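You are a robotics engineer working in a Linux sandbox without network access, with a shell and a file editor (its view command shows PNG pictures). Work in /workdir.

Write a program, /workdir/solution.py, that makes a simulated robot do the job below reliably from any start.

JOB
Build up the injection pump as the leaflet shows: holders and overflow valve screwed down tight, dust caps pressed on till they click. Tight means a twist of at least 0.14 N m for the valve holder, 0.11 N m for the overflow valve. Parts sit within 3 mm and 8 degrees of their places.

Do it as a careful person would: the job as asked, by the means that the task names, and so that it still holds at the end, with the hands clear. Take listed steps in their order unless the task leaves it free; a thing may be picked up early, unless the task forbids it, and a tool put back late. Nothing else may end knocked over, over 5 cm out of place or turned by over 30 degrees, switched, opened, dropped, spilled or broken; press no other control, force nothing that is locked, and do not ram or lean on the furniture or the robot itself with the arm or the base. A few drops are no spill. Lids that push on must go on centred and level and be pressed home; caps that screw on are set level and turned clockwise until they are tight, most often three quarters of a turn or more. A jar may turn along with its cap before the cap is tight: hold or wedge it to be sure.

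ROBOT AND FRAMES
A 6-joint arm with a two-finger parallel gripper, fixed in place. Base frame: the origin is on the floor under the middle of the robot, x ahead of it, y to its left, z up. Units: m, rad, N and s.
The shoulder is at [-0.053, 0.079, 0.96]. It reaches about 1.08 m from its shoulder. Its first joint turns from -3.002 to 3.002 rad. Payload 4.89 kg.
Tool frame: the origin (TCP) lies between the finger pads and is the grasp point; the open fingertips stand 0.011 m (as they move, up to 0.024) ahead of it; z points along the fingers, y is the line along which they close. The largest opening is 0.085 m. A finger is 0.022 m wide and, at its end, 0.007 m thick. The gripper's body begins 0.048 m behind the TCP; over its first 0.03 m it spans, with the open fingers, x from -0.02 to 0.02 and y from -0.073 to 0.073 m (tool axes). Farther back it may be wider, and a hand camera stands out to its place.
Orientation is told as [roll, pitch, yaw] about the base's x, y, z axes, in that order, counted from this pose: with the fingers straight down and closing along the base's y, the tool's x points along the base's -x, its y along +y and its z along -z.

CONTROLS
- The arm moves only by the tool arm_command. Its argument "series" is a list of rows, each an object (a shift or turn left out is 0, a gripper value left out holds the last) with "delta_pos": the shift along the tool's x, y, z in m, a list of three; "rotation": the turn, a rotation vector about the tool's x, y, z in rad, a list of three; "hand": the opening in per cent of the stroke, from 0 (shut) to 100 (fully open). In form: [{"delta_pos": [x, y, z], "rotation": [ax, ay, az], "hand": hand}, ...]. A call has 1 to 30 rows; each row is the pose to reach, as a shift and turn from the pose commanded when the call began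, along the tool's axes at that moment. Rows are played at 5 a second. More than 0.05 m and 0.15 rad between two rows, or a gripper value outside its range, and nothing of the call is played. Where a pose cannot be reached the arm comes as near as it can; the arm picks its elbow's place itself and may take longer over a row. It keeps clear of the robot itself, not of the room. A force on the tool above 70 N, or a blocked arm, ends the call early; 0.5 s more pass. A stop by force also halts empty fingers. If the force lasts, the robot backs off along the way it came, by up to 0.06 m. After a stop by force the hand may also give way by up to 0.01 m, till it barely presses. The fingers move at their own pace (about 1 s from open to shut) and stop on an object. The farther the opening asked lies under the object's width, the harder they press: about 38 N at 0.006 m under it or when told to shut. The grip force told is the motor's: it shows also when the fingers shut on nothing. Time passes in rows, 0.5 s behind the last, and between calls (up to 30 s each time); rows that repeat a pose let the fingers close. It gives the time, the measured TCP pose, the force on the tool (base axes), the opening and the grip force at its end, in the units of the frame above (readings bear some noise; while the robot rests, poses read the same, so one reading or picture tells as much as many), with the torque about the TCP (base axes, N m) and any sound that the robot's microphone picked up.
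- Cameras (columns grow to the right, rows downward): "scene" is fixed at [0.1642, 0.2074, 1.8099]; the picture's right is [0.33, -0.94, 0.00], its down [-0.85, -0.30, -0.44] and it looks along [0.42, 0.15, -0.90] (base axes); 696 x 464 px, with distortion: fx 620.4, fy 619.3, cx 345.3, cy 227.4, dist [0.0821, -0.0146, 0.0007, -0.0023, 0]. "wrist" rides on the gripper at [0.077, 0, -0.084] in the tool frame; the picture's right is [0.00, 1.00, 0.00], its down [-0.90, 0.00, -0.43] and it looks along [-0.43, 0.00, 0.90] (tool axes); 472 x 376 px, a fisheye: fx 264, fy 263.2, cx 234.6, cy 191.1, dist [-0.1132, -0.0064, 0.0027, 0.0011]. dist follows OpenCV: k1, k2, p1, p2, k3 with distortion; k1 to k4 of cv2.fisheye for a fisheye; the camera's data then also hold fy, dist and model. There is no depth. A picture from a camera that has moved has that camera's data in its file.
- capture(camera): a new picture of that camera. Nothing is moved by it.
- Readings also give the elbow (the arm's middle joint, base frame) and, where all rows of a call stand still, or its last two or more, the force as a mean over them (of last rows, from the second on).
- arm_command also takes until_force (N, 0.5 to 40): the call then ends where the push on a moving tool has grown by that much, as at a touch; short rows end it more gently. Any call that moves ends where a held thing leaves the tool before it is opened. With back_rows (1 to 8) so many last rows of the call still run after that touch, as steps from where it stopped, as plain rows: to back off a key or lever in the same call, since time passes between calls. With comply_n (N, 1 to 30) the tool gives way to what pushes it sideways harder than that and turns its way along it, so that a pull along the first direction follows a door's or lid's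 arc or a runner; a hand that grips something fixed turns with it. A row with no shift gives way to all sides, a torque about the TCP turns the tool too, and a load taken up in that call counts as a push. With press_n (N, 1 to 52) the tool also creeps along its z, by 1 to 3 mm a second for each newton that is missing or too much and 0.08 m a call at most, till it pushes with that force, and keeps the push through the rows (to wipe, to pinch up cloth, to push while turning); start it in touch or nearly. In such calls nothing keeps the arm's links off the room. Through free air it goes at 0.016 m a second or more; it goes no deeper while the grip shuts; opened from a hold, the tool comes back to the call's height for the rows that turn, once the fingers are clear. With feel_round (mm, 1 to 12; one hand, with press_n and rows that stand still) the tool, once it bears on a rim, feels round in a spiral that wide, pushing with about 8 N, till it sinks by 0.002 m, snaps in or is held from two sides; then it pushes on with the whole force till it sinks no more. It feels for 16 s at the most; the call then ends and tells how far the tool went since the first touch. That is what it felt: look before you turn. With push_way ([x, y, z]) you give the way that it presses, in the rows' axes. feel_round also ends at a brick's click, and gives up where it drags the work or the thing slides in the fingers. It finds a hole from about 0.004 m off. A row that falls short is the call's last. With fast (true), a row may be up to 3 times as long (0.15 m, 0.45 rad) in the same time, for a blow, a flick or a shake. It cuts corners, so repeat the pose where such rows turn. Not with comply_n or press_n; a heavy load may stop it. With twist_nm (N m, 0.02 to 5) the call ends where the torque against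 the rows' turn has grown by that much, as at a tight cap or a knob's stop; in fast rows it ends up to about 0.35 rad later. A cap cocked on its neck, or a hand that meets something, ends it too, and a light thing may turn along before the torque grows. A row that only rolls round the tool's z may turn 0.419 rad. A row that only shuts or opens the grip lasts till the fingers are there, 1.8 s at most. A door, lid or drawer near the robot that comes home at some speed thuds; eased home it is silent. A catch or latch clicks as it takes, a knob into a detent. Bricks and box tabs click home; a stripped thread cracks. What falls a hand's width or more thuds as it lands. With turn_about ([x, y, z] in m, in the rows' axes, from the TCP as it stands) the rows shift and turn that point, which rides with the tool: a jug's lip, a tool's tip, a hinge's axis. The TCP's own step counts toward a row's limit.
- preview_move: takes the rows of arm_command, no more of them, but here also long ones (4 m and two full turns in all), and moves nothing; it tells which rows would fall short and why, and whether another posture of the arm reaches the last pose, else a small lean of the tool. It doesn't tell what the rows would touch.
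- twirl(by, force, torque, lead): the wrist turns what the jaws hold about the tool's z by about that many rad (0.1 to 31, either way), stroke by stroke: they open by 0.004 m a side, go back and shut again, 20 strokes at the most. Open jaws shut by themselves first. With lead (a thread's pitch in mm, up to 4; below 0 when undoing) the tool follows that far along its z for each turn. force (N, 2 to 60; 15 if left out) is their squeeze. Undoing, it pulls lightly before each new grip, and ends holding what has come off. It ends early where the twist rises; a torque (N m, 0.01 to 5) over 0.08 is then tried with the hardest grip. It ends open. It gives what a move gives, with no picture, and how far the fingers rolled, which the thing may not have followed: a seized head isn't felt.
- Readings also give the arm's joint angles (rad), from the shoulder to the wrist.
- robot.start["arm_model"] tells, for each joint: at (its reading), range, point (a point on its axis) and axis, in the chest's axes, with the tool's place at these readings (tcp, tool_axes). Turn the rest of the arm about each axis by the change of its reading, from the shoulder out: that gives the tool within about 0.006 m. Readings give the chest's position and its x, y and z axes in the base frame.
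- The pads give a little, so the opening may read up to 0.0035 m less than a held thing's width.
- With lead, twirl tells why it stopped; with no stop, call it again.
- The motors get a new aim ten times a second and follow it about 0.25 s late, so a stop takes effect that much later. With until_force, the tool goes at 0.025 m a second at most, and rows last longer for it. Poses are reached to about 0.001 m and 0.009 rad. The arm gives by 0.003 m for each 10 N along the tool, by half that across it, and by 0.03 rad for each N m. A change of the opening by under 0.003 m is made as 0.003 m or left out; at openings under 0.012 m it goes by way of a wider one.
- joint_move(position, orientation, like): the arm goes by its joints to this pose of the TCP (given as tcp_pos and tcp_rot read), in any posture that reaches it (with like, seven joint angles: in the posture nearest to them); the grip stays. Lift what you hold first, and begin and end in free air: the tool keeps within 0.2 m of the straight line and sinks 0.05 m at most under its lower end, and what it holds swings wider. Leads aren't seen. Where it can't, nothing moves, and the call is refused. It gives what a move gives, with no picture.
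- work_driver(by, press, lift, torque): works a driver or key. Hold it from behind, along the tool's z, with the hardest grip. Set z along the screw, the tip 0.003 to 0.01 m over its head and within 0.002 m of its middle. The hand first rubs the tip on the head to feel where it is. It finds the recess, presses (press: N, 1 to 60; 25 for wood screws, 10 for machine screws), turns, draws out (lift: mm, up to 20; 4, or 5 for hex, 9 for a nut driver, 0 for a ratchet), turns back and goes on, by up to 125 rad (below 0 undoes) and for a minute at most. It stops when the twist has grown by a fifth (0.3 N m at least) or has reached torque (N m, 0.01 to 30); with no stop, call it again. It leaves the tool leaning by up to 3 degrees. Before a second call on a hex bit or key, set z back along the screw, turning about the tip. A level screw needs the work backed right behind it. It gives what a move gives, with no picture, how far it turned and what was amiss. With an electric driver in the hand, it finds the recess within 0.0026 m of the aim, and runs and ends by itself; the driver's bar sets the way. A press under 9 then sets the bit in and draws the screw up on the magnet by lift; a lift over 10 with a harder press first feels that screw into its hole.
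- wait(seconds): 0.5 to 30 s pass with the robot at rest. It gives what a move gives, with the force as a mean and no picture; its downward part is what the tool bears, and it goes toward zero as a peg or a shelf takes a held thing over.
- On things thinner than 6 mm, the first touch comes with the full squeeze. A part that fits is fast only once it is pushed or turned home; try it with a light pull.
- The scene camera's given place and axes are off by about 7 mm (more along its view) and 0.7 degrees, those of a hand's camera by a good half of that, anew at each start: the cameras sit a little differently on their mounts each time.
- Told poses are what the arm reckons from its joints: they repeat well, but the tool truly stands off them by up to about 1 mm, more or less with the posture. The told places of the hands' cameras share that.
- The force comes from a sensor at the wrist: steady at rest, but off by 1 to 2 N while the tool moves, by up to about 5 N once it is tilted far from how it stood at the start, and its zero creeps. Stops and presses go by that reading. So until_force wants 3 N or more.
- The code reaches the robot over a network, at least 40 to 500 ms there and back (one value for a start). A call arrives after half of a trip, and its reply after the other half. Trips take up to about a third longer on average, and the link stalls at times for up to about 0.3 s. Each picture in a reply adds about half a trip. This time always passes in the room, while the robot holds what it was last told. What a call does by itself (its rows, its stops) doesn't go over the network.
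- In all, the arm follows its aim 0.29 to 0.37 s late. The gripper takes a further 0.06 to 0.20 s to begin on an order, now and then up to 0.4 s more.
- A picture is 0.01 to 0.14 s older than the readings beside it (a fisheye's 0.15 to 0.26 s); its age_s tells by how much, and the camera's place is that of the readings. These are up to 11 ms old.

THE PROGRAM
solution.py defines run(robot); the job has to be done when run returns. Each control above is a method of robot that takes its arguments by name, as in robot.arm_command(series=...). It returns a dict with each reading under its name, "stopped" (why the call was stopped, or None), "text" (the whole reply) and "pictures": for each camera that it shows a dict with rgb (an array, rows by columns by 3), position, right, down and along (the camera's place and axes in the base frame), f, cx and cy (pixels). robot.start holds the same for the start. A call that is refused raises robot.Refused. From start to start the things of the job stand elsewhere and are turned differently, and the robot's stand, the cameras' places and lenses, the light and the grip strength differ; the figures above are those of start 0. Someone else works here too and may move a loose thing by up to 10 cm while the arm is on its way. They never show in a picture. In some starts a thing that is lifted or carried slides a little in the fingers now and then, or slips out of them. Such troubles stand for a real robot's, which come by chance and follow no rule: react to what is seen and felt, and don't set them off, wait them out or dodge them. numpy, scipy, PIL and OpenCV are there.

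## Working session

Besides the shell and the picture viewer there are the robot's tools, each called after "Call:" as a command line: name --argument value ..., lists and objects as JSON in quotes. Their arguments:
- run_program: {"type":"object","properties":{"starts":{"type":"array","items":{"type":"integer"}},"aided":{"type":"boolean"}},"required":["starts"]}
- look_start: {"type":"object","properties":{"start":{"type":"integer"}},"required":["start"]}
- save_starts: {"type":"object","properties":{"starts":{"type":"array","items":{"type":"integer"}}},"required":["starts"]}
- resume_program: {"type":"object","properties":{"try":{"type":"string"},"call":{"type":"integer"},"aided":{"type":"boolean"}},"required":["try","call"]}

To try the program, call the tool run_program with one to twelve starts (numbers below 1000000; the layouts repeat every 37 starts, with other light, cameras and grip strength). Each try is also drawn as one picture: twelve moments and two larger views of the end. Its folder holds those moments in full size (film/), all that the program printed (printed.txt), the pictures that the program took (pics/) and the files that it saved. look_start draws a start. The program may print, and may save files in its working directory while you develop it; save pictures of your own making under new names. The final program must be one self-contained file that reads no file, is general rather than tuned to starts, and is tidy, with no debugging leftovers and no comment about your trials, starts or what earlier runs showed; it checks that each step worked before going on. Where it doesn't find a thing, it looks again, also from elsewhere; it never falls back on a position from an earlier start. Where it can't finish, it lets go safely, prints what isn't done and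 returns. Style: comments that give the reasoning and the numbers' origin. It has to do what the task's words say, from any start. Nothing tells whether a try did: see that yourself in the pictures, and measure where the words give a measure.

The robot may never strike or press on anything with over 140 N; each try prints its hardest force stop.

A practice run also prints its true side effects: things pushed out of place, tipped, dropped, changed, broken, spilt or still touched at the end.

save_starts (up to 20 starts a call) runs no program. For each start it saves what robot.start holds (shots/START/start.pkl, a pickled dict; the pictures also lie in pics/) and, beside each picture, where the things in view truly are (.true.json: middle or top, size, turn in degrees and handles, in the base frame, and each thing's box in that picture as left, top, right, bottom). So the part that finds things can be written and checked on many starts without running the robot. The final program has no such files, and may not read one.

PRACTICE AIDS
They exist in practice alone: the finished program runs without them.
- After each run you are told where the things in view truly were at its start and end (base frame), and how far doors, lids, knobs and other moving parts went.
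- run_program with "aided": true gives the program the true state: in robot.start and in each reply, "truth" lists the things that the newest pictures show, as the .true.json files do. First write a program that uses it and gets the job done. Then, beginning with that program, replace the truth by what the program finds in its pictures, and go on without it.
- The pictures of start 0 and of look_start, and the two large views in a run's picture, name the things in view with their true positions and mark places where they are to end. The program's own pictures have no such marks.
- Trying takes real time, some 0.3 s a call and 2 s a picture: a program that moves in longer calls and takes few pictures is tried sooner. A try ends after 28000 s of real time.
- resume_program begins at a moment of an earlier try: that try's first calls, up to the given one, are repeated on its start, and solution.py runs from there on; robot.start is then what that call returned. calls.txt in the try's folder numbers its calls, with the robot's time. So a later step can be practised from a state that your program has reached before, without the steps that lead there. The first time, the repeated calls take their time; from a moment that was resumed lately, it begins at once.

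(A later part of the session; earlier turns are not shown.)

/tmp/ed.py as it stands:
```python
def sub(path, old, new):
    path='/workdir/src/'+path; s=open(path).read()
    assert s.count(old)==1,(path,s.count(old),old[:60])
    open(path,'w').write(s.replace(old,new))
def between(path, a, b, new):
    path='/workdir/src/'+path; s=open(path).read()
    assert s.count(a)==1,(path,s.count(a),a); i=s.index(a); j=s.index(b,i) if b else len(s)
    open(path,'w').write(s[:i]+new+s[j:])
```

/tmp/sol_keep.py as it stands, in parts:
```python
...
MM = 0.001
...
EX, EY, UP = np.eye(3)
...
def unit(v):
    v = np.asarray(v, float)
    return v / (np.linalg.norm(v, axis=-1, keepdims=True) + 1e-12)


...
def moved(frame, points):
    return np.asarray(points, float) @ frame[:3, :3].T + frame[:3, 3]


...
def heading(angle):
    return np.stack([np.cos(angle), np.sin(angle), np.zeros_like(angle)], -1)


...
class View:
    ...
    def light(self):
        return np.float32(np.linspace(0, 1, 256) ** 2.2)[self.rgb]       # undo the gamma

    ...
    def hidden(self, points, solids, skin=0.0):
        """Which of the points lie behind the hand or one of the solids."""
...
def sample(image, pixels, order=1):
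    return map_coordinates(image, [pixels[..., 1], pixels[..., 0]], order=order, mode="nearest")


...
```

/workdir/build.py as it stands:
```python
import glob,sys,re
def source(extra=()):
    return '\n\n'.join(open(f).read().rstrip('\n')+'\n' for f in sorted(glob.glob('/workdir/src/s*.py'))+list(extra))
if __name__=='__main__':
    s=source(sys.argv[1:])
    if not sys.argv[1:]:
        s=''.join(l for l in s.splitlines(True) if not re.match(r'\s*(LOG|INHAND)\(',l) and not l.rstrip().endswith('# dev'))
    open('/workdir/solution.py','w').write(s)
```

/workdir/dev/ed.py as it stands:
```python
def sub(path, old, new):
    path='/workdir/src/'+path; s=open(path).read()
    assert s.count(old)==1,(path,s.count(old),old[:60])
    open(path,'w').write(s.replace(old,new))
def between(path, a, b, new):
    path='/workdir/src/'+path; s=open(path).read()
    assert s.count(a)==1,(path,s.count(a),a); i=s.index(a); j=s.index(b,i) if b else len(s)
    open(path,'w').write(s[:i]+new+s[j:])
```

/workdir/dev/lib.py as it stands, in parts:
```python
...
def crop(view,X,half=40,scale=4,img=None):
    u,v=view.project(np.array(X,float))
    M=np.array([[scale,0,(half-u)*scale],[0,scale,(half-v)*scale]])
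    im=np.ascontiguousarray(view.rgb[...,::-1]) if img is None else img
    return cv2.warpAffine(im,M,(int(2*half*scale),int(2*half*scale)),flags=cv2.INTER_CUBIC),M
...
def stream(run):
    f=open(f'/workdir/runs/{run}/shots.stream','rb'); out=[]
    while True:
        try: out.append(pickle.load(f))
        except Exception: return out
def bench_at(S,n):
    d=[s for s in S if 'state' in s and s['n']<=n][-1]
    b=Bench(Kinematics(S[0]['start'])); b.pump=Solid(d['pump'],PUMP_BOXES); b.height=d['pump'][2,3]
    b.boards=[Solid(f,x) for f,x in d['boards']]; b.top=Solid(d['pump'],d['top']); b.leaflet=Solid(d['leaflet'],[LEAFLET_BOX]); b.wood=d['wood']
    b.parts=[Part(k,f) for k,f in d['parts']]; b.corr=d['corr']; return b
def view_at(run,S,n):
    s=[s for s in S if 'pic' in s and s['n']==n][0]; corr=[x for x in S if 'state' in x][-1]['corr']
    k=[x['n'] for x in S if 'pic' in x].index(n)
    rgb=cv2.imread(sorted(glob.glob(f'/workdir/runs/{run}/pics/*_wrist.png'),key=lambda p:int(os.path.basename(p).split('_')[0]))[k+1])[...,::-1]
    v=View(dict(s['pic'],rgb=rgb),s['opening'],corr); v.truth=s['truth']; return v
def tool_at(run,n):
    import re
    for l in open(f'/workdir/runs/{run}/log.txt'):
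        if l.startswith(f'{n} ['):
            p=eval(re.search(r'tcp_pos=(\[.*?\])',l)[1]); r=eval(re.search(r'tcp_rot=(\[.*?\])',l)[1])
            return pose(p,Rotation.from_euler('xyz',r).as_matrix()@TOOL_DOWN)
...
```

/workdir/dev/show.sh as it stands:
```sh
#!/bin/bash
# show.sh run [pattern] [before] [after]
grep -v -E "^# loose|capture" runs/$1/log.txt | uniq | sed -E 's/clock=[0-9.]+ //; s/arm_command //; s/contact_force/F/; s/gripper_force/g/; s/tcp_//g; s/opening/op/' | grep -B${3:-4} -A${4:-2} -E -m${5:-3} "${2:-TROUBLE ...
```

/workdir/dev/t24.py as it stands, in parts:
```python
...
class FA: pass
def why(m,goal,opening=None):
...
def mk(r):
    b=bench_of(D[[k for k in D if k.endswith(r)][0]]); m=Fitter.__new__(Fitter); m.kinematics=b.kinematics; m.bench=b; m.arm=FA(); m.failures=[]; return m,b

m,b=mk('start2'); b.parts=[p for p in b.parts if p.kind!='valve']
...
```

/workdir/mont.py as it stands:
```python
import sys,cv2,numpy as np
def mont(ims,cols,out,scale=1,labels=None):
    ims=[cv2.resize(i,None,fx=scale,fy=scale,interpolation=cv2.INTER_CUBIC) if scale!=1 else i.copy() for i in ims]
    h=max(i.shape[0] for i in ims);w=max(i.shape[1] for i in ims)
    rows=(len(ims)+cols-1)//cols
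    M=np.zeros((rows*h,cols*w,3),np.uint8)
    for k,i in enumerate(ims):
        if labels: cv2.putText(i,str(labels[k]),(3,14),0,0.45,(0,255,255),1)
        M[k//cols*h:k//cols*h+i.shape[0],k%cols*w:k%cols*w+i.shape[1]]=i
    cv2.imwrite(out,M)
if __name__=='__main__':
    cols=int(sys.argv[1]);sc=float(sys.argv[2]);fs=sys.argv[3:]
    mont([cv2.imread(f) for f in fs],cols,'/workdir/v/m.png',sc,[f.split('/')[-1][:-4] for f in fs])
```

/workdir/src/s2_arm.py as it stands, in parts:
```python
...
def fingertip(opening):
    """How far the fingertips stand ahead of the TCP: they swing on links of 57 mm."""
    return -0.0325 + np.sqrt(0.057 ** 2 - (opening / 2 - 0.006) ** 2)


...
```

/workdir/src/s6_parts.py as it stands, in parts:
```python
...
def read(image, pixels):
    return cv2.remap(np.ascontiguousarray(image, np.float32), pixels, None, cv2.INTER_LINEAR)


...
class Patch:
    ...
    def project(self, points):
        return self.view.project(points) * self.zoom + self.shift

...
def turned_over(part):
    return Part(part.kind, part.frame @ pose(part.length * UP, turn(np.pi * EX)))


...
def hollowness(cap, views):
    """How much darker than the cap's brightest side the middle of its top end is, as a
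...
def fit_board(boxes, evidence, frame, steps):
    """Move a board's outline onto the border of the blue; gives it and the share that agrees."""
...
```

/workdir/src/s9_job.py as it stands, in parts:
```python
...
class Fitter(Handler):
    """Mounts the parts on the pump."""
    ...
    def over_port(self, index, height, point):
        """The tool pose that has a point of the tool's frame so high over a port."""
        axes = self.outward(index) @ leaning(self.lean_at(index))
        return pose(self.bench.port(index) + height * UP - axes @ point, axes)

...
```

Call:
run_program --starts '[4,5,24,0,9,2,11,13]' --aided true

```text
start 4: the program ran to its end; ended at 1326 s after 699 calls; force stops 0; side effects: none; picture: runs/011_start4/film.png
truly, at the start (base frame, m): delivery valve middle [0.843, 0.156, 0.755], turned -100.0 degrees; delivery spring middle [0.87, 0.467, 0.76], turned 57.0 degrees; delivery valve middle [0.802, 0.592, 0.755], turned 79.0 degrees; delivery spring middle [0.745, 0.223, 0.75], turned 1.0 degrees; delivery valve middle [0.784, 0.197, 0.755], turned 45.0 degrees; delivery valve middle [0.65, 0.028, 0.755], turned 5.0 degrees; delivery spring middle [0.844, 0.111, 0.75], turned 6.0 degrees; valve holder middle [0.719, 0.301, 0.752], turned 141.0 degrees; dust cap middle [0.797, 0.135, 0.749], turned -29.0 degrees; valve holder middle [0.71, -0.176, 0.762], turned -45.0 degrees; dust cap middle [0.819, 0.247, 0.749], turned -178.0 degrees; valve holder middle [0.718, 0.082, 0.752], turned -96.0 degrees; dust cap middle [0.713, 0.14, 0.749], turned -98.0 degrees; valve holder middle [0.647, -0.039, 0.752], turned 6.0 degrees; dust cap middle [0.909, -0.086, 0.749], turned 106.0 degrees; overflow valve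 middle [0.816, -0.099, 0.753], turned 73.0 degrees
truly, at the end (base frame, m): delivery spring middle [0.922, 0.082, 0.864], turned 41.0 degrees; delivery valve middle [0.921, 0.083, 0.853], turned 55.0 degrees; delivery spring middle [0.931, 0.13, 0.864], turned 9.0 degrees; valve holder middle [0.941, 0.177, 0.87], turned 71.0 degrees; dust cap middle [0.797, 0.135, 0.749], turned -29.0 degrees; valve holder middle [0.71, -0.176, 0.762], turned -45.0 degrees; dust cap middle [0.819, 0.247, 0.749], turned -178.0 degrees; valve holder middle [0.719, 0.082, 0.752], turned -96.0 degrees; dust cap middle [0.713, 0.14, 0.749], turned -98.0 degrees; valve holder middle [0.951, 0.224, 0.87], turned 80.0 degrees; dust cap middle [0.909, -0.086, 0.749], turned 106.0 degrees; overflow valve middle [0.816, -0.099, 0.753], turned 73.0 degrees; parts board middle [0.856, 0.407, 0.749], turned -101.0 degrees; leaflet middle [1.22, 0.21, 0.873], turned -98.0 degrees
valve holder 1: the fingers did not close on the valve holder
valve holder 2: no free way to the next pose
Stopping: too many attempts went wrong with the valve holder 2.
Not done: valve holder 2, valve holder 3, valve holder 4, overflow valve, dust cap 1, dust cap 2, dust cap 3, dust cap 4.
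real 1865 cpu 166 rss 267

start 5: the program ran to its end; ended at 1256 s after 610 calls; force stops 0; side effects: none; picture: runs/011_start5/film.png
truly, at the start (base frame, m): delivery valve middle [0.568, 0.537, 0.755], turned 107.0 degrees; delivery spring middle [0.597, 0.692, 0.76], turned -4.0 degrees; delivery valve middle [0.603, 0.579, 0.755], turned 60.0 degrees; delivery spring middle [0.652, 0.809, 0.76], turned 58.0 degrees; delivery valve middle [0.625, 0.517, 0.755], turned -41.0 degrees; delivery spring middle [0.646, 0.87, 0.75], turned -169.0 degrees; delivery valve middle [0.672, 0.493, 0.755], turned -70.0 degrees; delivery spring middle [0.547, 0.465, 0.75], turned -5.0 degrees; valve holder middle [0.613, 0.14, 0.752], turned -177.0 degrees; dust cap middle [0.603, 0.471, 0.749], turned 58.0 degrees; valve holder middle [0.626, 0.205, 0.754], turned 92.0 degrees; dust cap middle [0.667, 0.388, 0.749], turned 100.0 degrees; valve holder middle [0.71, 0.021, 0.752], turned -97.0 degrees; dust cap middle [0.649, 0.583, 0.749], turned 172.0 degrees; valve holder middle [0.716, 0.262, 0.762], turned 126.0 degrees; dust cap middle [0.583, 0.394, 0.749], turned -58.0 degrees
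truly, at the end (base frame, m): delivery spring middle [0.763, 0.553, 0.864], turned -11.0 degrees; delivery valve middle [0.763, 0.553, 0.853], turned 69.0 degrees; delivery spring middle [0.773, 0.506, 0.864], turned 55.0 degrees; delivery valve middle [0.773, 0.506, 0.853], turned -35.0 degrees; valve holder middle [0.613, 0.14, 0.752], turned -177.0 degrees; dust cap middle [0.603, 0.471, 0.749], turned 58.0 degrees; valve holder middle [0.626, 0.205, 0.754], turned 92.0 degrees; dust cap middle [0.667, 0.388, 0.749], turned 100.0 degrees; dust cap middle [0.649, 0.583, 0.749], turned 172.0 degrees; valve holder middle [0.753, 0.6, 0.87], turned 104.0 degrees; dust cap middle [0.583, 0.394, 0.749], turned -58.0 degrees; overflow valve middle [0.722, 0.344, 0.749], turned 81.0 degrees; parts board middle [0.597, 0.721, 0.749], turned -87.0 degrees
valve holder 1: no free way to the next pose
Stopping: too many attempts went wrong with the valve holder 1.
Not done: valve holder 1, valve holder 2, valve holder 3, valve holder 4, overflow valve, dust cap 1, dust cap 2, dust cap 3, dust cap 4.
real 1667 cpu 144 rss 278

start 24: the program ran to its end; ended at 3985 s after 1458 calls; force stops 0; side effects: none; picture: runs/011_start24/film.png
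truly, at the start (base frame, m): delivery valve middle [0.638, 0.301, 0.755], turned 74.0 degrees; delivery spring middle [0.904, 0.527, 0.75], turned -5.0 degrees; delivery valve middle [0.898, 0.409, 0.755], turned 75.0 degrees; delivery spring middle [0.772, 0.204, 0.75], turned 107.0 degrees; delivery valve middle [0.68, 0.131, 0.755], turned 135.0 degrees; delivery spring middle [0.65, 0.251, 0.75], turned -62.0 degrees; delivery valve middle [0.778, 0.546, 0.755], turned -175.0 degrees; delivery spring middle [0.629, 0.164, 0.75], turned -114.0 degrees; valve holder middle [0.575, 0.11, 0.752], turned -10.0 degrees; dust cap middle [0.722, 0.135, 0.749], turned -164.0 degrees; valve holder middle [0.648, -0.099, 0.762], turned -179.0 degrees; dust cap middle [0.635, 0.058, 0.749], turned 81.0 degrees; valve holder middle [0.728, -0.236, 0.752], turned 13.0 degrees; dust cap middle [0.619, 0.052, 0.748], turned -100.0 degrees; valve holder middle [0.527, -0.137, 0.752], turned 130.0 degrees; dust cap middle [0.685, 0.024, 0.749], turned 67.0 degrees
truly, at the end (base frame, m): valve holder middle [0.844, 0.136, 0.87], turned -88.0 degrees; dust cap middle [0.844, 0.136, 0.889], turned -154.0 degrees; valve holder middle [0.856, 0.183, 0.87], turned -174.0 degrees; dust cap middle [0.832, 0.09, 0.889], turned 73.0 degrees; valve holder middle [0.832, 0.09, 0.87], turned -15.0 degrees; dust cap middle [0.699, 0.098, 0.749], turned -73.0 degrees; valve holder middle [0.82, 0.043, 0.87], turned 123.0 degrees; dust cap middle [0.856, 0.183, 0.889], turned 95.0 degrees; overflow valve middle [0.807, -0.005, 0.866], turned -4.0 degrees; leaflet middle [1.057, 0.036, 0.873], turned -118.0 degrees; parts board middle [0.635, -0.123, 0.748], turned -103.0 degrees
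dust cap 4: the dust cap did not go in
Stopping: too many attempts went wrong with the dust cap 4.
Not done: dust cap 4.
real 5135 cpu 121 rss 283

start 0: the program ran to its end; ended at 1933 s after 740 calls; force stops 0; side effects: none; picture: runs/011_start0/film.png
truly, at the start (base frame, m): delivery valve middle [0.566, 0.436, 0.755], turned -146.0 degrees; delivery spring middle [0.571, 0.67, 0.745], turned -114.0 degrees; delivery valve middle [0.521, 0.557, 0.755], turned 92.0 degrees; delivery spring middle [0.671, 0.691, 0.76], turned -153.0 degrees; delivery valve middle [0.637, 0.475, 0.755], turned 159.0 degrees; delivery spring middle [0.576, 0.567, 0.76], turned 36.0 degrees; delivery valve middle [0.589, 0.315, 0.755], turned 49.0 degrees; delivery spring middle [0.59, 0.469, 0.75], turned 141.0 degrees; valve holder middle [0.519, 0.391, 0.752], turned 103.0 degrees; dust cap middle [0.547, 0.487, 0.749], turned 30.0 degrees; valve holder middle [0.599, 0.367, 0.752], turned -37.0 degrees; dust cap middle [0.801, -0.021, 0.749], turned -10.0 degrees; valve holder middle [0.566, 0.167, 0.762], turned 153.0 degrees; dust cap middle [0.68, 0.13, 0.748], turned -103.0 degrees; valve holder middle [0.508, 0.102, 0.752], turned 116.0 degrees; dust cap middle [0.561, -0.071, 0.758], turned 0.0 degrees
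truly, at the end (base frame, m): valve holder middle [0.742, 0.38, 0.87], turned 80.0 degrees; dust cap middle [0.742, 0.38, 0.889], turned 29.0 degrees; valve holder middle [0.743, 0.428, 0.87], turned -47.0 degrees; dust cap middle [0.743, 0.428, 0.889], turned 38.0 degrees; valve holder middle [0.741, 0.332, 0.87], turned 2.0 degrees; dust cap middle [0.739, 0.284, 0.889], turned -146.0 degrees; valve holder middle [0.739, 0.284, 0.87], turned -17.0 degrees; dust cap middle [0.741, 0.332, 0.889], turned 56.0 degrees; overflow valve middle [0.738, 0.234, 0.866], turned -42.0 degrees; leaflet middle [0.94, 0.327, 0.873], turned -88.0 degrees; parts board middle [0.585, 0.041, 0.748], turned -102.0 degrees
The pump is built up.
real 2408 cpu 58 rss 274

start 9: the program ran to its end; ended at 1791 s after 778 calls; force stops 0; side effects: none; picture: runs/011_start9/film.png
truly, at the start (base frame, m): delivery valve middle [0.593, 0.669, 0.755], turned -163.0 degrees; delivery spring middle [0.714, 0.453, 0.75], turned 16.0 degrees; delivery valve middle [0.721, 0.49, 0.755], turned 118.0 degrees; delivery spring middle [0.69, 0.53, 0.76], turned -71.0 degrees; delivery valve middle [0.685, 0.812, 0.755], turned -99.0 degrees; delivery spring middle [0.663, 0.304, 0.75], turned -166.0 degrees; delivery valve middle [0.69, 0.635, 0.765], turned -43.0 degrees; delivery spring middle [0.891, 0.593, 0.75], turned 88.0 degrees; valve holder middle [0.618, 0.356, 0.752], turned 112.0 degrees; dust cap middle [0.626, 0.007, 0.749], turned 149.0 degrees; valve holder middle [0.776, 0.406, 0.76], turned -157.0 degrees; dust cap middle [0.907, 0.125, 0.749], turned -52.0 degrees; valve holder middle [0.696, -0.073, 0.752], turned 51.0 degrees; dust cap middle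 [0.672, 0.366, 0.749], turned -62.0 degrees; valve holder middle [0.788, 0.215, 0.752], turned -154.0 degrees; dust cap middle [0.738, 0.341, 0.749], turned 44.0 degrees
truly, at the end (base frame, m): valve holder middle [0.839, 0.349, 0.87], turned 89.0 degrees; dust cap middle [0.842, 0.302, 0.889], turned -174.0 degrees; valve holder middle [0.836, 0.397, 0.87], turned -161.0 degrees; dust cap middle [0.839, 0.349, 0.889], turned -27.0 degrees; valve holder middle [0.842, 0.302, 0.87], turned 2.0 degrees; dust cap middle [0.836, 0.397, 0.889], turned -50.0 degrees; valve holder middle [0.834, 0.445, 0.87], turned 34.0 degrees; dust cap middle [0.834, 0.445, 0.889], turned 60.0 degrees; overflow valve middle [0.845, 0.252, 0.866], turned 71.0 degrees; leaflet middle [1.045, 0.357, 0.873], turned -90.0 degrees; parts board middle [0.709, 0.096, 0.748], turned -87.0 degrees
spring 4: there is no room to take a spring
valve holder 3: the arm did not get to its goal (stopped in row 6: the held thing left the tool; the commanded pose is now the measured one)
The pump is built up.
real 2429 cpu 94 rss 269

start 2: the program ran to its end; ended at 1703 s after 681 calls; force stops 0; side effects: none; picture: runs/011_start2/film.png
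truly, at the start (base frame, m): delivery valve middle [0.576, -0.235, 0.755], turned -151.0 degrees; delivery spring middle [0.713, -0.149, 0.75], turned -162.0 degrees; delivery valve middle [0.635, -0.234, 0.755], turned -63.0 degrees; delivery spring middle [0.602, 0.126, 0.75], turned 30.0 degrees; delivery valve middle [0.545, -0.278, 0.755], turned 18.0 degrees; delivery spring middle [0.606, -0.285, 0.75], turned -64.0 degrees; delivery valve middle [0.731, -0.102, 0.755], turned 123.0 degrees; delivery spring middle [0.495, -0.226, 0.75], turned -147.0 degrees; valve holder middle [0.664, -0.3, 0.76], turned -34.0 degrees; dust cap middle [0.583, -0.405, 0.749], turned 35.0 degrees; valve holder middle [0.715, -0.635, 0.752], turned -90.0 degrees; dust cap middle [0.555, -0.599, 0.758], turned 46.0 degrees; valve holder middle [0.683, -0.514, 0.752], turned 75.0 degrees; dust cap middle [0.554, -0.366, 0.749], turned 47.0 degrees; valve holder middle [0.52, -0.456, 0.753], turned -162.0 degrees; dust cap middle [0.522, -0.725, 0.758], turned -86.0 degrees
truly, at the end (base frame, m): valve holder middle [0.724, -0.263, 0.87], turned -62.0 degrees; dust cap middle [0.724, -0.263, 0.889], turned 58.0 degrees; valve holder middle [0.725, -0.311, 0.87], turned 101.0 degrees; dust cap middle [0.725, -0.359, 0.889], turned 79.0 degrees; valve holder middle [0.725, -0.407, 0.87], turned -11.0 degrees; dust cap middle [0.725, -0.311, 0.889], turned 67.0 degrees; valve holder middle [0.725, -0.359, 0.87], turned -20.0 degrees; dust cap middle [0.725, -0.407, 0.889], turned -58.0 degrees; overflow valve middle [0.725, -0.457, 0.866], turned -14.0 degrees; leaflet middle [0.998, -0.258, 0.873], turned -85.0 degrees; parts board middle [0.581, -0.603, 0.748], turned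 -90.0 degrees
valve holder 2: there is no room to take a valve holder
The pump is built up.
real 2288 cpu 76 rss 262

start 11: the program ran to its end; ended at 1816 s after 703 calls; force stops 0; side effects: none; picture: runs/011_start11/film.png
truly, at the start (base frame, m): delivery valve middle [0.533, 0.652, 0.755], turned -31.0 degrees; delivery spring middle [0.529, 0.384, 0.75], turned -19.0 degrees; delivery valve middle [0.715, 0.542, 0.755], turned -51.0 degrees; delivery spring middle [0.498, 0.435, 0.75], turned -167.0 degrees; delivery valve middle [0.537, 0.33, 0.755], turned 17.0 degrees; delivery spring middle [0.433, 0.304, 0.75], turned -30.0 degrees; delivery valve middle [0.478, 0.626, 0.765], turned 124.0 degrees; delivery spring middle [0.689, 0.623, 0.75], turned -173.0 degrees; valve holder middle [0.572, 0.478, 0.753], turned 47.0 degrees; dust cap middle [0.508, -0.074, 0.749], turned 137.0 degrees; valve holder middle [0.622, 0.055, 0.762], turned -55.0 degrees; dust cap middle [0.656, -0.066, 0.749], turned 34.0 degrees; valve holder middle [0.597, 0.278, 0.752], turned -176.0 degrees; dust cap middle [0.59, -0.081, 0.748], turned 40.0 degrees; valve holder middle [0.678, 0.053, 0.752], turned 48.0 degrees; dust cap middle [0.563, 0.022, 0.758], turned 93.0 degrees
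truly, at the end (base frame, m): valve holder middle [0.657, 0.41, 0.87], turned -125.0 degrees; dust cap middle [0.664, 0.363, 0.889], turned -161.0 degrees; valve holder middle [0.664, 0.363, 0.87], turned -114.0 degrees; dust cap middle [0.657, 0.41, 0.889], turned 84.0 degrees; valve holder middle [0.651, 0.458, 0.87], turned 178.0 degrees; dust cap middle [0.671, 0.315, 0.889], turned 76.0 degrees; valve holder middle [0.671, 0.315, 0.87], turned 90.0 degrees; dust cap middle [0.651, 0.458, 0.889], turned 132.0 degrees; overflow valve middle [0.678, 0.266, 0.866], turned -75.0 degrees; leaflet middle [0.867, 0.299, 0.873], turned -90.0 degrees; parts board middle [0.555, 0.101, 0.748], turned -82.0 degrees
dust cap 1: a dust cap is no longer where it was
The pump is built up.
real 2288 cpu 61 rss 272

start 13: the program ran to its end; ended at 1699 s after 703 calls; force stops 0; side effects: none; picture: runs/011_start13/film.png
truly, at the start (base frame, m): delivery valve middle [0.542, 0.424, 0.755], turned -112.0 degrees; delivery spring middle [0.506, 0.352, 0.75], turned -155.0 degrees; delivery valve middle [0.636, 0.634, 0.747], turned -81.0 degrees; delivery spring middle [0.484, 0.467, 0.75], turned -80.0 degrees; delivery valve middle [0.595, 0.411, 0.755], turned 147.0 degrees; delivery spring middle [0.486, 0.741, 0.75], turned 31.0 degrees; delivery valve middle [0.638, 0.372, 0.755], turned -113.0 degrees; valve holder middle [0.696, -0.11, 0.752], turned -14.0 degrees; dust cap middle [0.743, 0.094, 0.749], turned -20.0 degrees; valve holder middle [0.571, 0.345, 0.752], turned 18.0 degrees; dust cap middle [0.745, 0.026, 0.749], turned 84.0 degrees; valve holder middle [0.543, 0.039, 0.752], turned 130.0 degrees; dust cap middle [0.565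, 0.231, 0.749], turned 120.0 degrees; valve holder middle [0.761, -0.07, 0.752], turned -105.0 degrees; dust cap middle [0.522, 0.22, 0.749], turned -101.0 degrees; overflow valve middle [0.576, -0.038, 0.749], turned -12.0 degrees
truly, at the end (base frame, m): valve holder middle [0.749, 0.285, 0.87], turned -41.0 degrees; dust cap middle [0.726, 0.427, 0.889], turned 12.0 degrees; valve holder middle [0.726, 0.427, 0.87], turned -26.0 degrees; dust cap middle [0.749, 0.285, 0.889], turned 122.0 degrees; valve holder middle [0.734, 0.379, 0.87], turned 91.0 degrees; dust cap middle [0.734, 0.379, 0.889], turned 136.0 degrees; valve holder middle [0.742, 0.332, 0.87], turned -156.0 degrees; dust cap middle [0.742, 0.332, 0.889], turned -89.0 degrees; overflow valve middle [0.758, 0.235, 0.866], turned -98.0 degrees; leaflet middle [0.956, 0.504, 0.873], turned -88.0 degrees; parts board middle [0.638, 0.068, 0.748], turned -81.0 degrees
The pump is built up.
real 2238 cpu 62 rss 275
```

```bash
cd /workdir && bash dev/show.sh 011_start4 "twirl" 7 9 2 | cut -c1-200; echo; grep -E "^# (hollow|insert cap|inspected cap|TROUBLE)" runs/011_start24/log.txt | sed -n 1,26p | cut -c1-150
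```

```text
# inhand holder err [0.4 0.3 3.3] tilt 0 exp 0 open 0.0239
371 [925] [(9, None), 4.0] -> pos=[0.949, 0.2235, 0.9194] rot=[0.0, -0.127, 0.248] F=[-0.5, 0.2, -0.1] op=0.0239 g=20.2
372 [937] [(27, None), 7.0] -> pos=[0.9489, 0.2231, 0.8941] rot=[0.007, -0.121, 0.248] F=[-0.5, 1.4, 3.0] op=0.0239 g=20.6
# insert holder 0 0 short of seat -0.2
# inhand holder err [0.6 0.2 2.6] tilt 0 exp 0 open 0.0239
374 [940] [(1, 33.9)] -> pos=[0.9488, 0.2228, 0.8929] rot=[0.007, -0.121, 0.248] F=[-0.5, 0.2, 0.8] op=0.0336 g=0.1
375 [941] [(1, None)] -> pos=[0.9493, 0.2234, 0.8929] rot=[0.004, -0.057, 0.248] F=[-0.4, 0.3, 0.5] op=0.0336 g=0.1
376 [1035] twirl [19, 15, 0.22, np.int64(2)] -> pos=[0.9525, 0.2242, 0.8874] rot=[0.016, 0.049, -2.576] F=[-0.8, 0.4, 0.7] op=0.0372 g=0.1 fingers rolled=18.5 strokes=7
377 [1065] twirl [9, 15, 0.22, np.int64(2)] -> stopped=the twist at the wrist rose to the torque asked for pos=[0.9522, 0.2242, 0.8885] rot=[-0.009, -0.045, 0.361] F=[-0.2, 0.
378 [1066] [(1, None)] -> pos=[0.9512, 0.2239, 0.8888] rot=[-0.017, -0.101, 0.361] F=[-0.6, 0.3, 1.2] op=0.0372 g=0.1
# twirl the twist at the wrist rose to the torque asked for lean 7.0 - 3.5
379 [1068] [(4, None)] -> pos=[0.9465, 0.2223, 0.9502] rot=[-0.017, -0.101, 0.361] F=[-0.6, 0.0, 0.4] op=0.0372 g=0.0
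380 [1069] [(2, None)] -> pos=[0.9509, 0.2239, 0.9513] rot=[0.002, -0.127, 0.244] F=[-0.5, 0.0, 0.8] op=0.0372 g=0.0
381 [1070] [(2, None)] -> pos=[0.9562, 0.2258, 0.9511] rot=[-0.005, -0.122, 0.255] F=[-0.5, 0.5, 1.0] op=0.0372 g=0.1
382 [1071] [(1, 0.0)] -> pos=[0.9562, 0.2257, 0.9511] rot=[-0.005, -0.122, 0.255] F=[-0.4, 0.5, 0.9] op=0.0 g=25.2
383 [1076] [(18, None), 4.0] -> pos=[0.9569, 0.225, 0.9181] rot=[0.0, -0.126, 0.248] F=[-0.4, 0.3, 3.8] op=0.0 g=24.8
384 [1078] [(18, None), 4.0] -> stopped=stopped in row 3: FORCE pos=[0.9569, 0.225, 0.9181] rot=[0.0, -0.124, 0.248] F=[0.0, 0.2, 1.3] op=0.0 g=24.9
# top holder 0 35.0 want 35.2

# hollow 0.08415508 None [0. 0. 1.]
# inspected cap [0.6852 0.0242 0.748 ] tilt 0 err [ 0.2  0.2 -1. ] true tilt 0
# insert cap 0 0 short of seat 0.1
# hollow 0.06959298 None [0. 0. 1.]
# inspected cap [0.7223 0.1346 0.748 ] tilt 0 err [ 0.3 -0.4 -1. ] true tilt 0
# insert cap 1 0 short of seat -0.1
# hollow 0.040670782 None [0. 0. 1.]
# inspected cap [0.6354 0.0581 0.748 ] tilt 0 err [ 0.4  0.1 -1. ] true tilt 0
# insert cap 2 0 short of seat 0.1
# hollow 0.63308907 None [0. 0. 1.]
# inspected cap [0.6194 0.0523 0.748 ] tilt 0 err [0.4 0.3 0. ] true tilt 180
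# insert cap 3 0 short of seat 11.8
# insert cap 3 3 short of seat 9.5
# insert cap 3 6 short of seat 8.8
# TROUBLE the dust cap did not go in
# hollow 0.40202063 None [0. 0. 1.]
# inspected cap [0.6991 0.0976 0.748 ] tilt 0 err [ 0.1 -0.4 -1. ] true tilt 180
# insert cap 3 0 short of seat 11.9
# insert cap 3 3 short of seat 11.4
# insert cap 3 6 short of seat 10.8
# TROUBLE the dust cap did not go in
# hollow 0.44548446 None [0. 0. 1.]
# inspected cap [0.6997 0.0973 0.748 ] tilt 0 err [ 0.7  0.3 -1. ] true tilt 180
# insert cap 3 0 short of seat 11.7
# insert cap 3 3 short of seat 11.2
# insert cap 3 6 short of seat 10.3
```

```bash
cd /workdir && export OMP_NUM_THREADS=1 OPENBLAS_NUM_THREADS=1; bash dev/show.sh 011_start4 "no free way" 7 0 1 | cut -c1-200; bash dev/show.sh 011_start5 "no free way" 5 0 1 | cut -c1-200; for r in runs/009* runs/011*; do echo -n "${r:5} "; grep -h "^# hollow" $r/log.txt | awk '{printf "%.2f/%.2f%s ", $3, $4, ($NF=="1.]"?"":"L")}' | cut -c1-150; echo; done; cat > dev/t26.py <<'EOF'
exec(open('/workdir/dev/lib.py').read())
import re
rows=[]
for run,idx in (('011_start24',(0,2,3,4,5)),('011_start11',(0,1,2,3,4))):
    S=stream(run); L=open(f'/workdir/runs/{run}/log.txt').read().split('\n'); N=[s['n'] for s in S if 'pic' in s]
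    ev=[]; n=0
    for l in L:
        if l and l[0].isdigit(): n=int(l.split()[0])
        if l.startswith('# inspected cap'): ev.append((n,np.array(re.search(r'\[(.*?)\]',l)[1].split(),float)))
    for k in (-2,-1):
        rows.append(np.hstack([crop(view_at(run,S,[m for m in N if m<=ev[i][0]][k]),ev[i][1],28,3.5)[0] for i in idx]))
cv2.imwrite('/tmp/a.png',np.vstack(rows))
EOF
python3 dev/t26.py
```

```text
428 [1180] [(1, 33.9)] -> pos=[0.9401, 0.1764, 0.8914] rot=[0.003, -0.047, 0.196] F=[-0.3, 0.1, 1.1] op=0.0336 g=0.2
429 [1181] [(1, None)] -> pos=[0.9406, 0.1764, 0.8917] rot=[0.004, 0.0, 0.195] F=[-0.2, 0.5, 0.6] op=0.0336 g=0.0
430 [1279] twirl [19, 15, 0.22, np.int64(2)] -> pos=[0.9405, 0.1766, 0.8869] rot=[0.0, 0.009, -2.606] F=[0.2, 0.1, 0.8] op=0.0372 g=0.2 fingers rolled=18.5 strokes=7
431 [1308] twirl [9, 15, 0.22, np.int64(2)] -> stopped=the twist at the wrist rose to the torque asked for pos=[0.9408, 0.1767, 0.8871] rot=[0.003, -0.015, 0.192] F=[0.0, 0.3,
432 [1309] [(1, None)] -> pos=[0.94, 0.1762, 0.8868] rot=[0.004, -0.063, 0.192] F=[-0.3, 0.1, 0.9] op=0.0363 g=0.0
# twirl the twist at the wrist rose to the torque asked for lean 3.0 - 3.0
433 [1311] [(4, None)] -> pos=[0.9392, 0.176, 0.9509] rot=[0.004, -0.063, 0.192] F=[-0.2, -0.3, 0.6] op=0.0363 g=0.1
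# TROUBLE no free way to the next pose
344 [1047] twirl [19, 15, 0.22, np.int64(2)] -> pos=[0.7546, 0.6003, 0.8894] rot=[0.019, 0.04, -2.087] F=[0.4, -0.6, 0.2] op=0.0376 g=0.0 fingers rolled=18.5 strokes=7
345 [1076] twirl [9, 15, 0.22, np.int64(2)] -> stopped=the twist at the wrist rose to the torque asked for pos=[0.7541, 0.6003, 0.8896] rot=[-0.007, -0.046, 0.771] F=[-0.1, 0.
346 [1077] [(1, None)] -> pos=[0.7529, 0.5996, 0.89] rot=[-0.016, -0.101, 0.773] F=[0.0, -0.3, 0.3] op=0.0376 g=0.0
# twirl the twist at the wrist rose to the torque asked for lean 6.5 - 3.5
347 [1079] [(4, None)] -> pos=[0.7527, 0.5994, 0.9503] rot=[-0.018, -0.103, 0.773] F=[0.2, 0.3, -0.2] op=0.0376 g=0.1
# TROUBLE no free way to the next pose
009_start0 0.06/0.00 0.15/0.00 0.06/0.00 3.82/1.12L 2.13/1.11L 

009_start19 0.00/0.00 0.00/0.00 0.00/0.00 0.08/0.00 0.06/0.00 0.01/0.00 

009_start24 
009_start8 0.12/0.00 0.05/0.00 0.13/0.00 0.06/0.00 0.00/1.74L 0.05/0.00 

011_start0 0.04/0.00 0.08/0.00 0.03/0.00 1.17/3.92L 2.19/1.10L 0.12/0.00 

011_start11 0.04/0.00 0.03/0.00 0.03/0.00 1.19/1.85L 0.04/0.00 

011_start13 0.03/0.00 0.01/0.00 0.01/0.00 0.02/0.00 

011_start2 0.08/0.00 0.05/0.00 0.06/0.00 0.03/0.00 

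011_start24 0.08/0.00 0.07/0.00 0.04/0.00 0.63/0.00 0.40/0.00 0.45/0.00 0.39/0.00 0.40/0.00 0.37/0.00 0.46/0.00 0.42/0.00 0.42/0.00 0.40/0.00 0.41/0.00 0.45/0.00 

011_start4 
011_start5 
011_start9 0.10/0.00 0.07/0.00 0.03/0.00 0.04/0.00 
```

View /tmp/a.png

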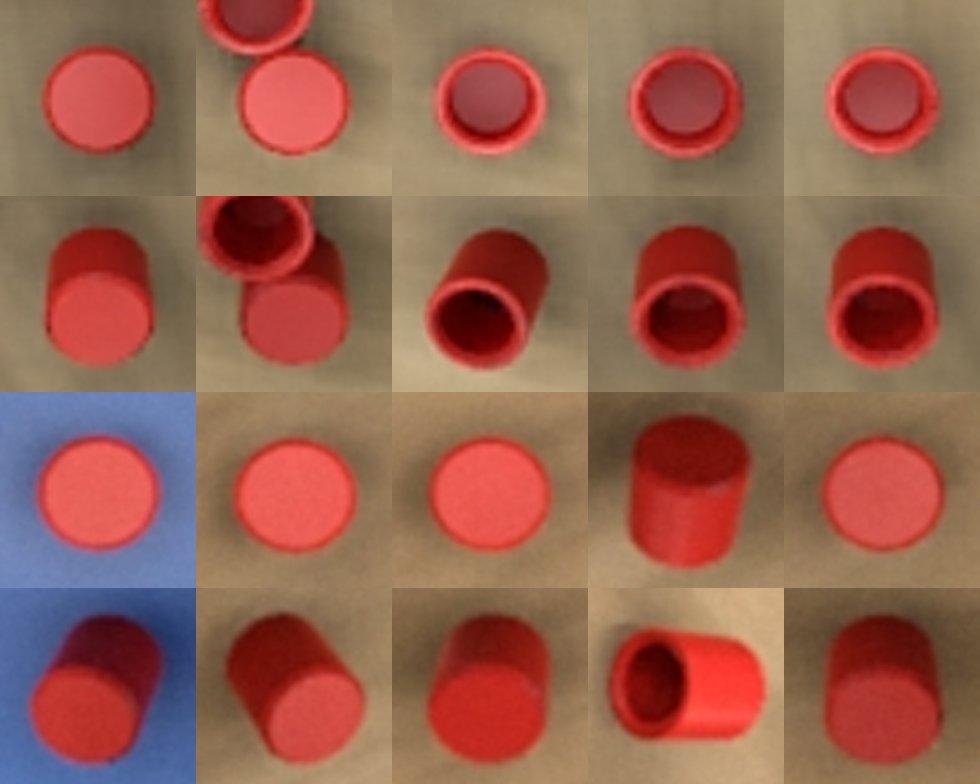

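```bash
cd /workdir && export OMP_NUM_THREADS=1 OPENBLAS_NUM_THREADS=1; cat > /tmp/e5.py <<'EOF'
exec(open('/workdir/dev/ed.py').read())
between('s6_parts.py','def hollowness(','def fit_board(','''def hollowness(cap, views):
    """How much darker than its rim the middle of a cap's top end is, as a logarithm; None if no
    view faces that end. A closed end is lit evenly."""
    end = moved(cap.frame, cap.length * UP)
    ring = heading(np.arange(24) * np.pi / 12) @ cap.frame[:3, :3].T
    rim, middle = end + 7.2 * MM * ring, end + 2.5 * MM * ring
    steps = []
    for view in views:
        if unit(view.eye - end) @ cap.axis > 0.55 and not view.hidden(rim, []).any():
            red = np.log(view.light[..., 0] + 0.004)
            steps.append(np.median(sample(red, view.project(rim)))
                         - np.median(sample(red, view.project(middle))))
    return max(steps, default=None)


''')
EOF
python3 /tmp/e5.py; cat > dev/t27.py <<'EOF'
exec(open('/workdir/dev/lib.py').read())
import re
for run in sorted(r[14:] for r in glob.glob('/workdir/runs/009*')+glob.glob('/workdir/runs/011*')):
    S=stream(run); L=open(f'/workdir/runs/{run}/log.txt').read().split('\n'); N=[s['n'] for s in S if 'pic' in s]
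    n=0; out=[]
    for l in L:
        if l and l[0].isdigit(): n=int(l.split()[0])
        if l.startswith('# inspected cap'):
            X=np.array(re.search(r'\[(.*?)\]',l)[1].split(),float); b=bench_at(S,n); n0=[s['n'] for s in S if 'state' in s and s['n']<=n][-1]
            p=min(b.parts,key=lambda p:np.linalg.norm(p.middle-X))
            V=[view_at(run,S,m) for m in [m for m in N if m<=n0][-2:]+[m for m in N if n0<m<=n]]
            h=[hollowness(e,V) for e in (p,turned_over(p))]
            out.append('/'.join('-' if x is None else '%.2f'%x for x in h)+('L' if abs(p.axis[2])<.9 else ''))
    print(run,' '.join(out[:8]))
EOF
python3 dev/t27.py; cat > /tmp/t.py <<'EOF'
import sys
exec(open('/workdir/dev/t24.py').read().split("m,b=mk('start2')")[0])
for run,n,i in (('011_start4',433,1),('011_start5',347,0)):
    S=stream(run); b=bench_at(S,n); m=Fitter.__new__(Fitter); m.kinematics=b.kinematics; m.bench=b; m.arm=FA(); m.load=None
    m.arm.tool=tool_at(run,n); m.arm.opening=0.037
    why(m,m.over_port(i,0.068,np.array([0.008,0,fingertip(0)])))
EOF
python3 /tmp/t.py
```

```text
009_start0 -0.08/- -0.11/- -0.10/- 1.09/0.00L 0.58/-0.17L
009_start19 -0.03/- -0.05/- -0.05/- -0.05/- -0.11/- -0.02/-
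009_start24 
009_start8 -0.12/- -0.10/- -0.12/- -0.05/- -/0.07L -0.06/-
011_start0 -0.08/- -0.14/- -0.10/- -0.08/1.12L 0.75/-0.16L -0.13/-
011_start11 -0.07/- -0.07/- -0.09/- -0.06/0.64L -0.08/-
011_start13 -0.08/- -0.13/- -0.15/- -0.14/-
011_start2 -0.07/- -0.06/- -0.07/- -0.12/-
011_start24 -0.10/- -0.07/- -0.07/- 2.00/- 1.46/- 1.50/- 1.58/- 1.40/-
011_start4 
011_start5 
011_start9 -0.08/- -0.08/- -0.08/- -0.12/-
 ends [ 0.04  1.11  0.36  1.53  1.56 -0.15] [ 0.05  1.23  0.13  1.41  1.56 -0.15] 30 -1000 [0.9392 0.176  0.9509] [0.948  0.1782 0.9507]
   0.11 2 3 -1000 [0.948  0.1782 0.9507] [ 0.05  1.23  0.13  1.41  1.56 -0.15] [('69', '271'), ('217', '303')]
   0.18 2 3 -1000 [0.948  0.1782 0.9507] [ 0.05  1.23  0.13  1.41  1.56 -0.15] [('69', '271'), ('217', '303')]
   0.27 10 11 -1000 [0.948  0.1782 0.9507] [ 0.05  1.23  0.13  1.41  1.56 -0.15] [('69', '271'), ('217', '303')]
 ends [ 0.57  1.19  0.22  1.52  1.57 -0.21] [ 0.56  1.24  0.13  1.47  1.55 -0.15] 30 -1000 [0.7527 0.5994 0.9503] [0.7574 0.603  0.9514]
   0.11 2 3 -1000 [0.7574 0.603  0.9514] [ 0.56  1.24  0.13  1.47  1.55 -0.15] [('69', '264'), ('249', '348')]
   0.18 2 3 -1000 [0.7574 0.603  0.9514] [ 0.56  1.24  0.13  1.47  1.55 -0.15] [('69', '264'), ('249', '348')]
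   0.27 10 11 -1000 [0.7574 0.603  0.9514] [ 0.56  1.24  0.13  1.47  1.55 -0.15] [('69', '264'), ('249', '348')]
```

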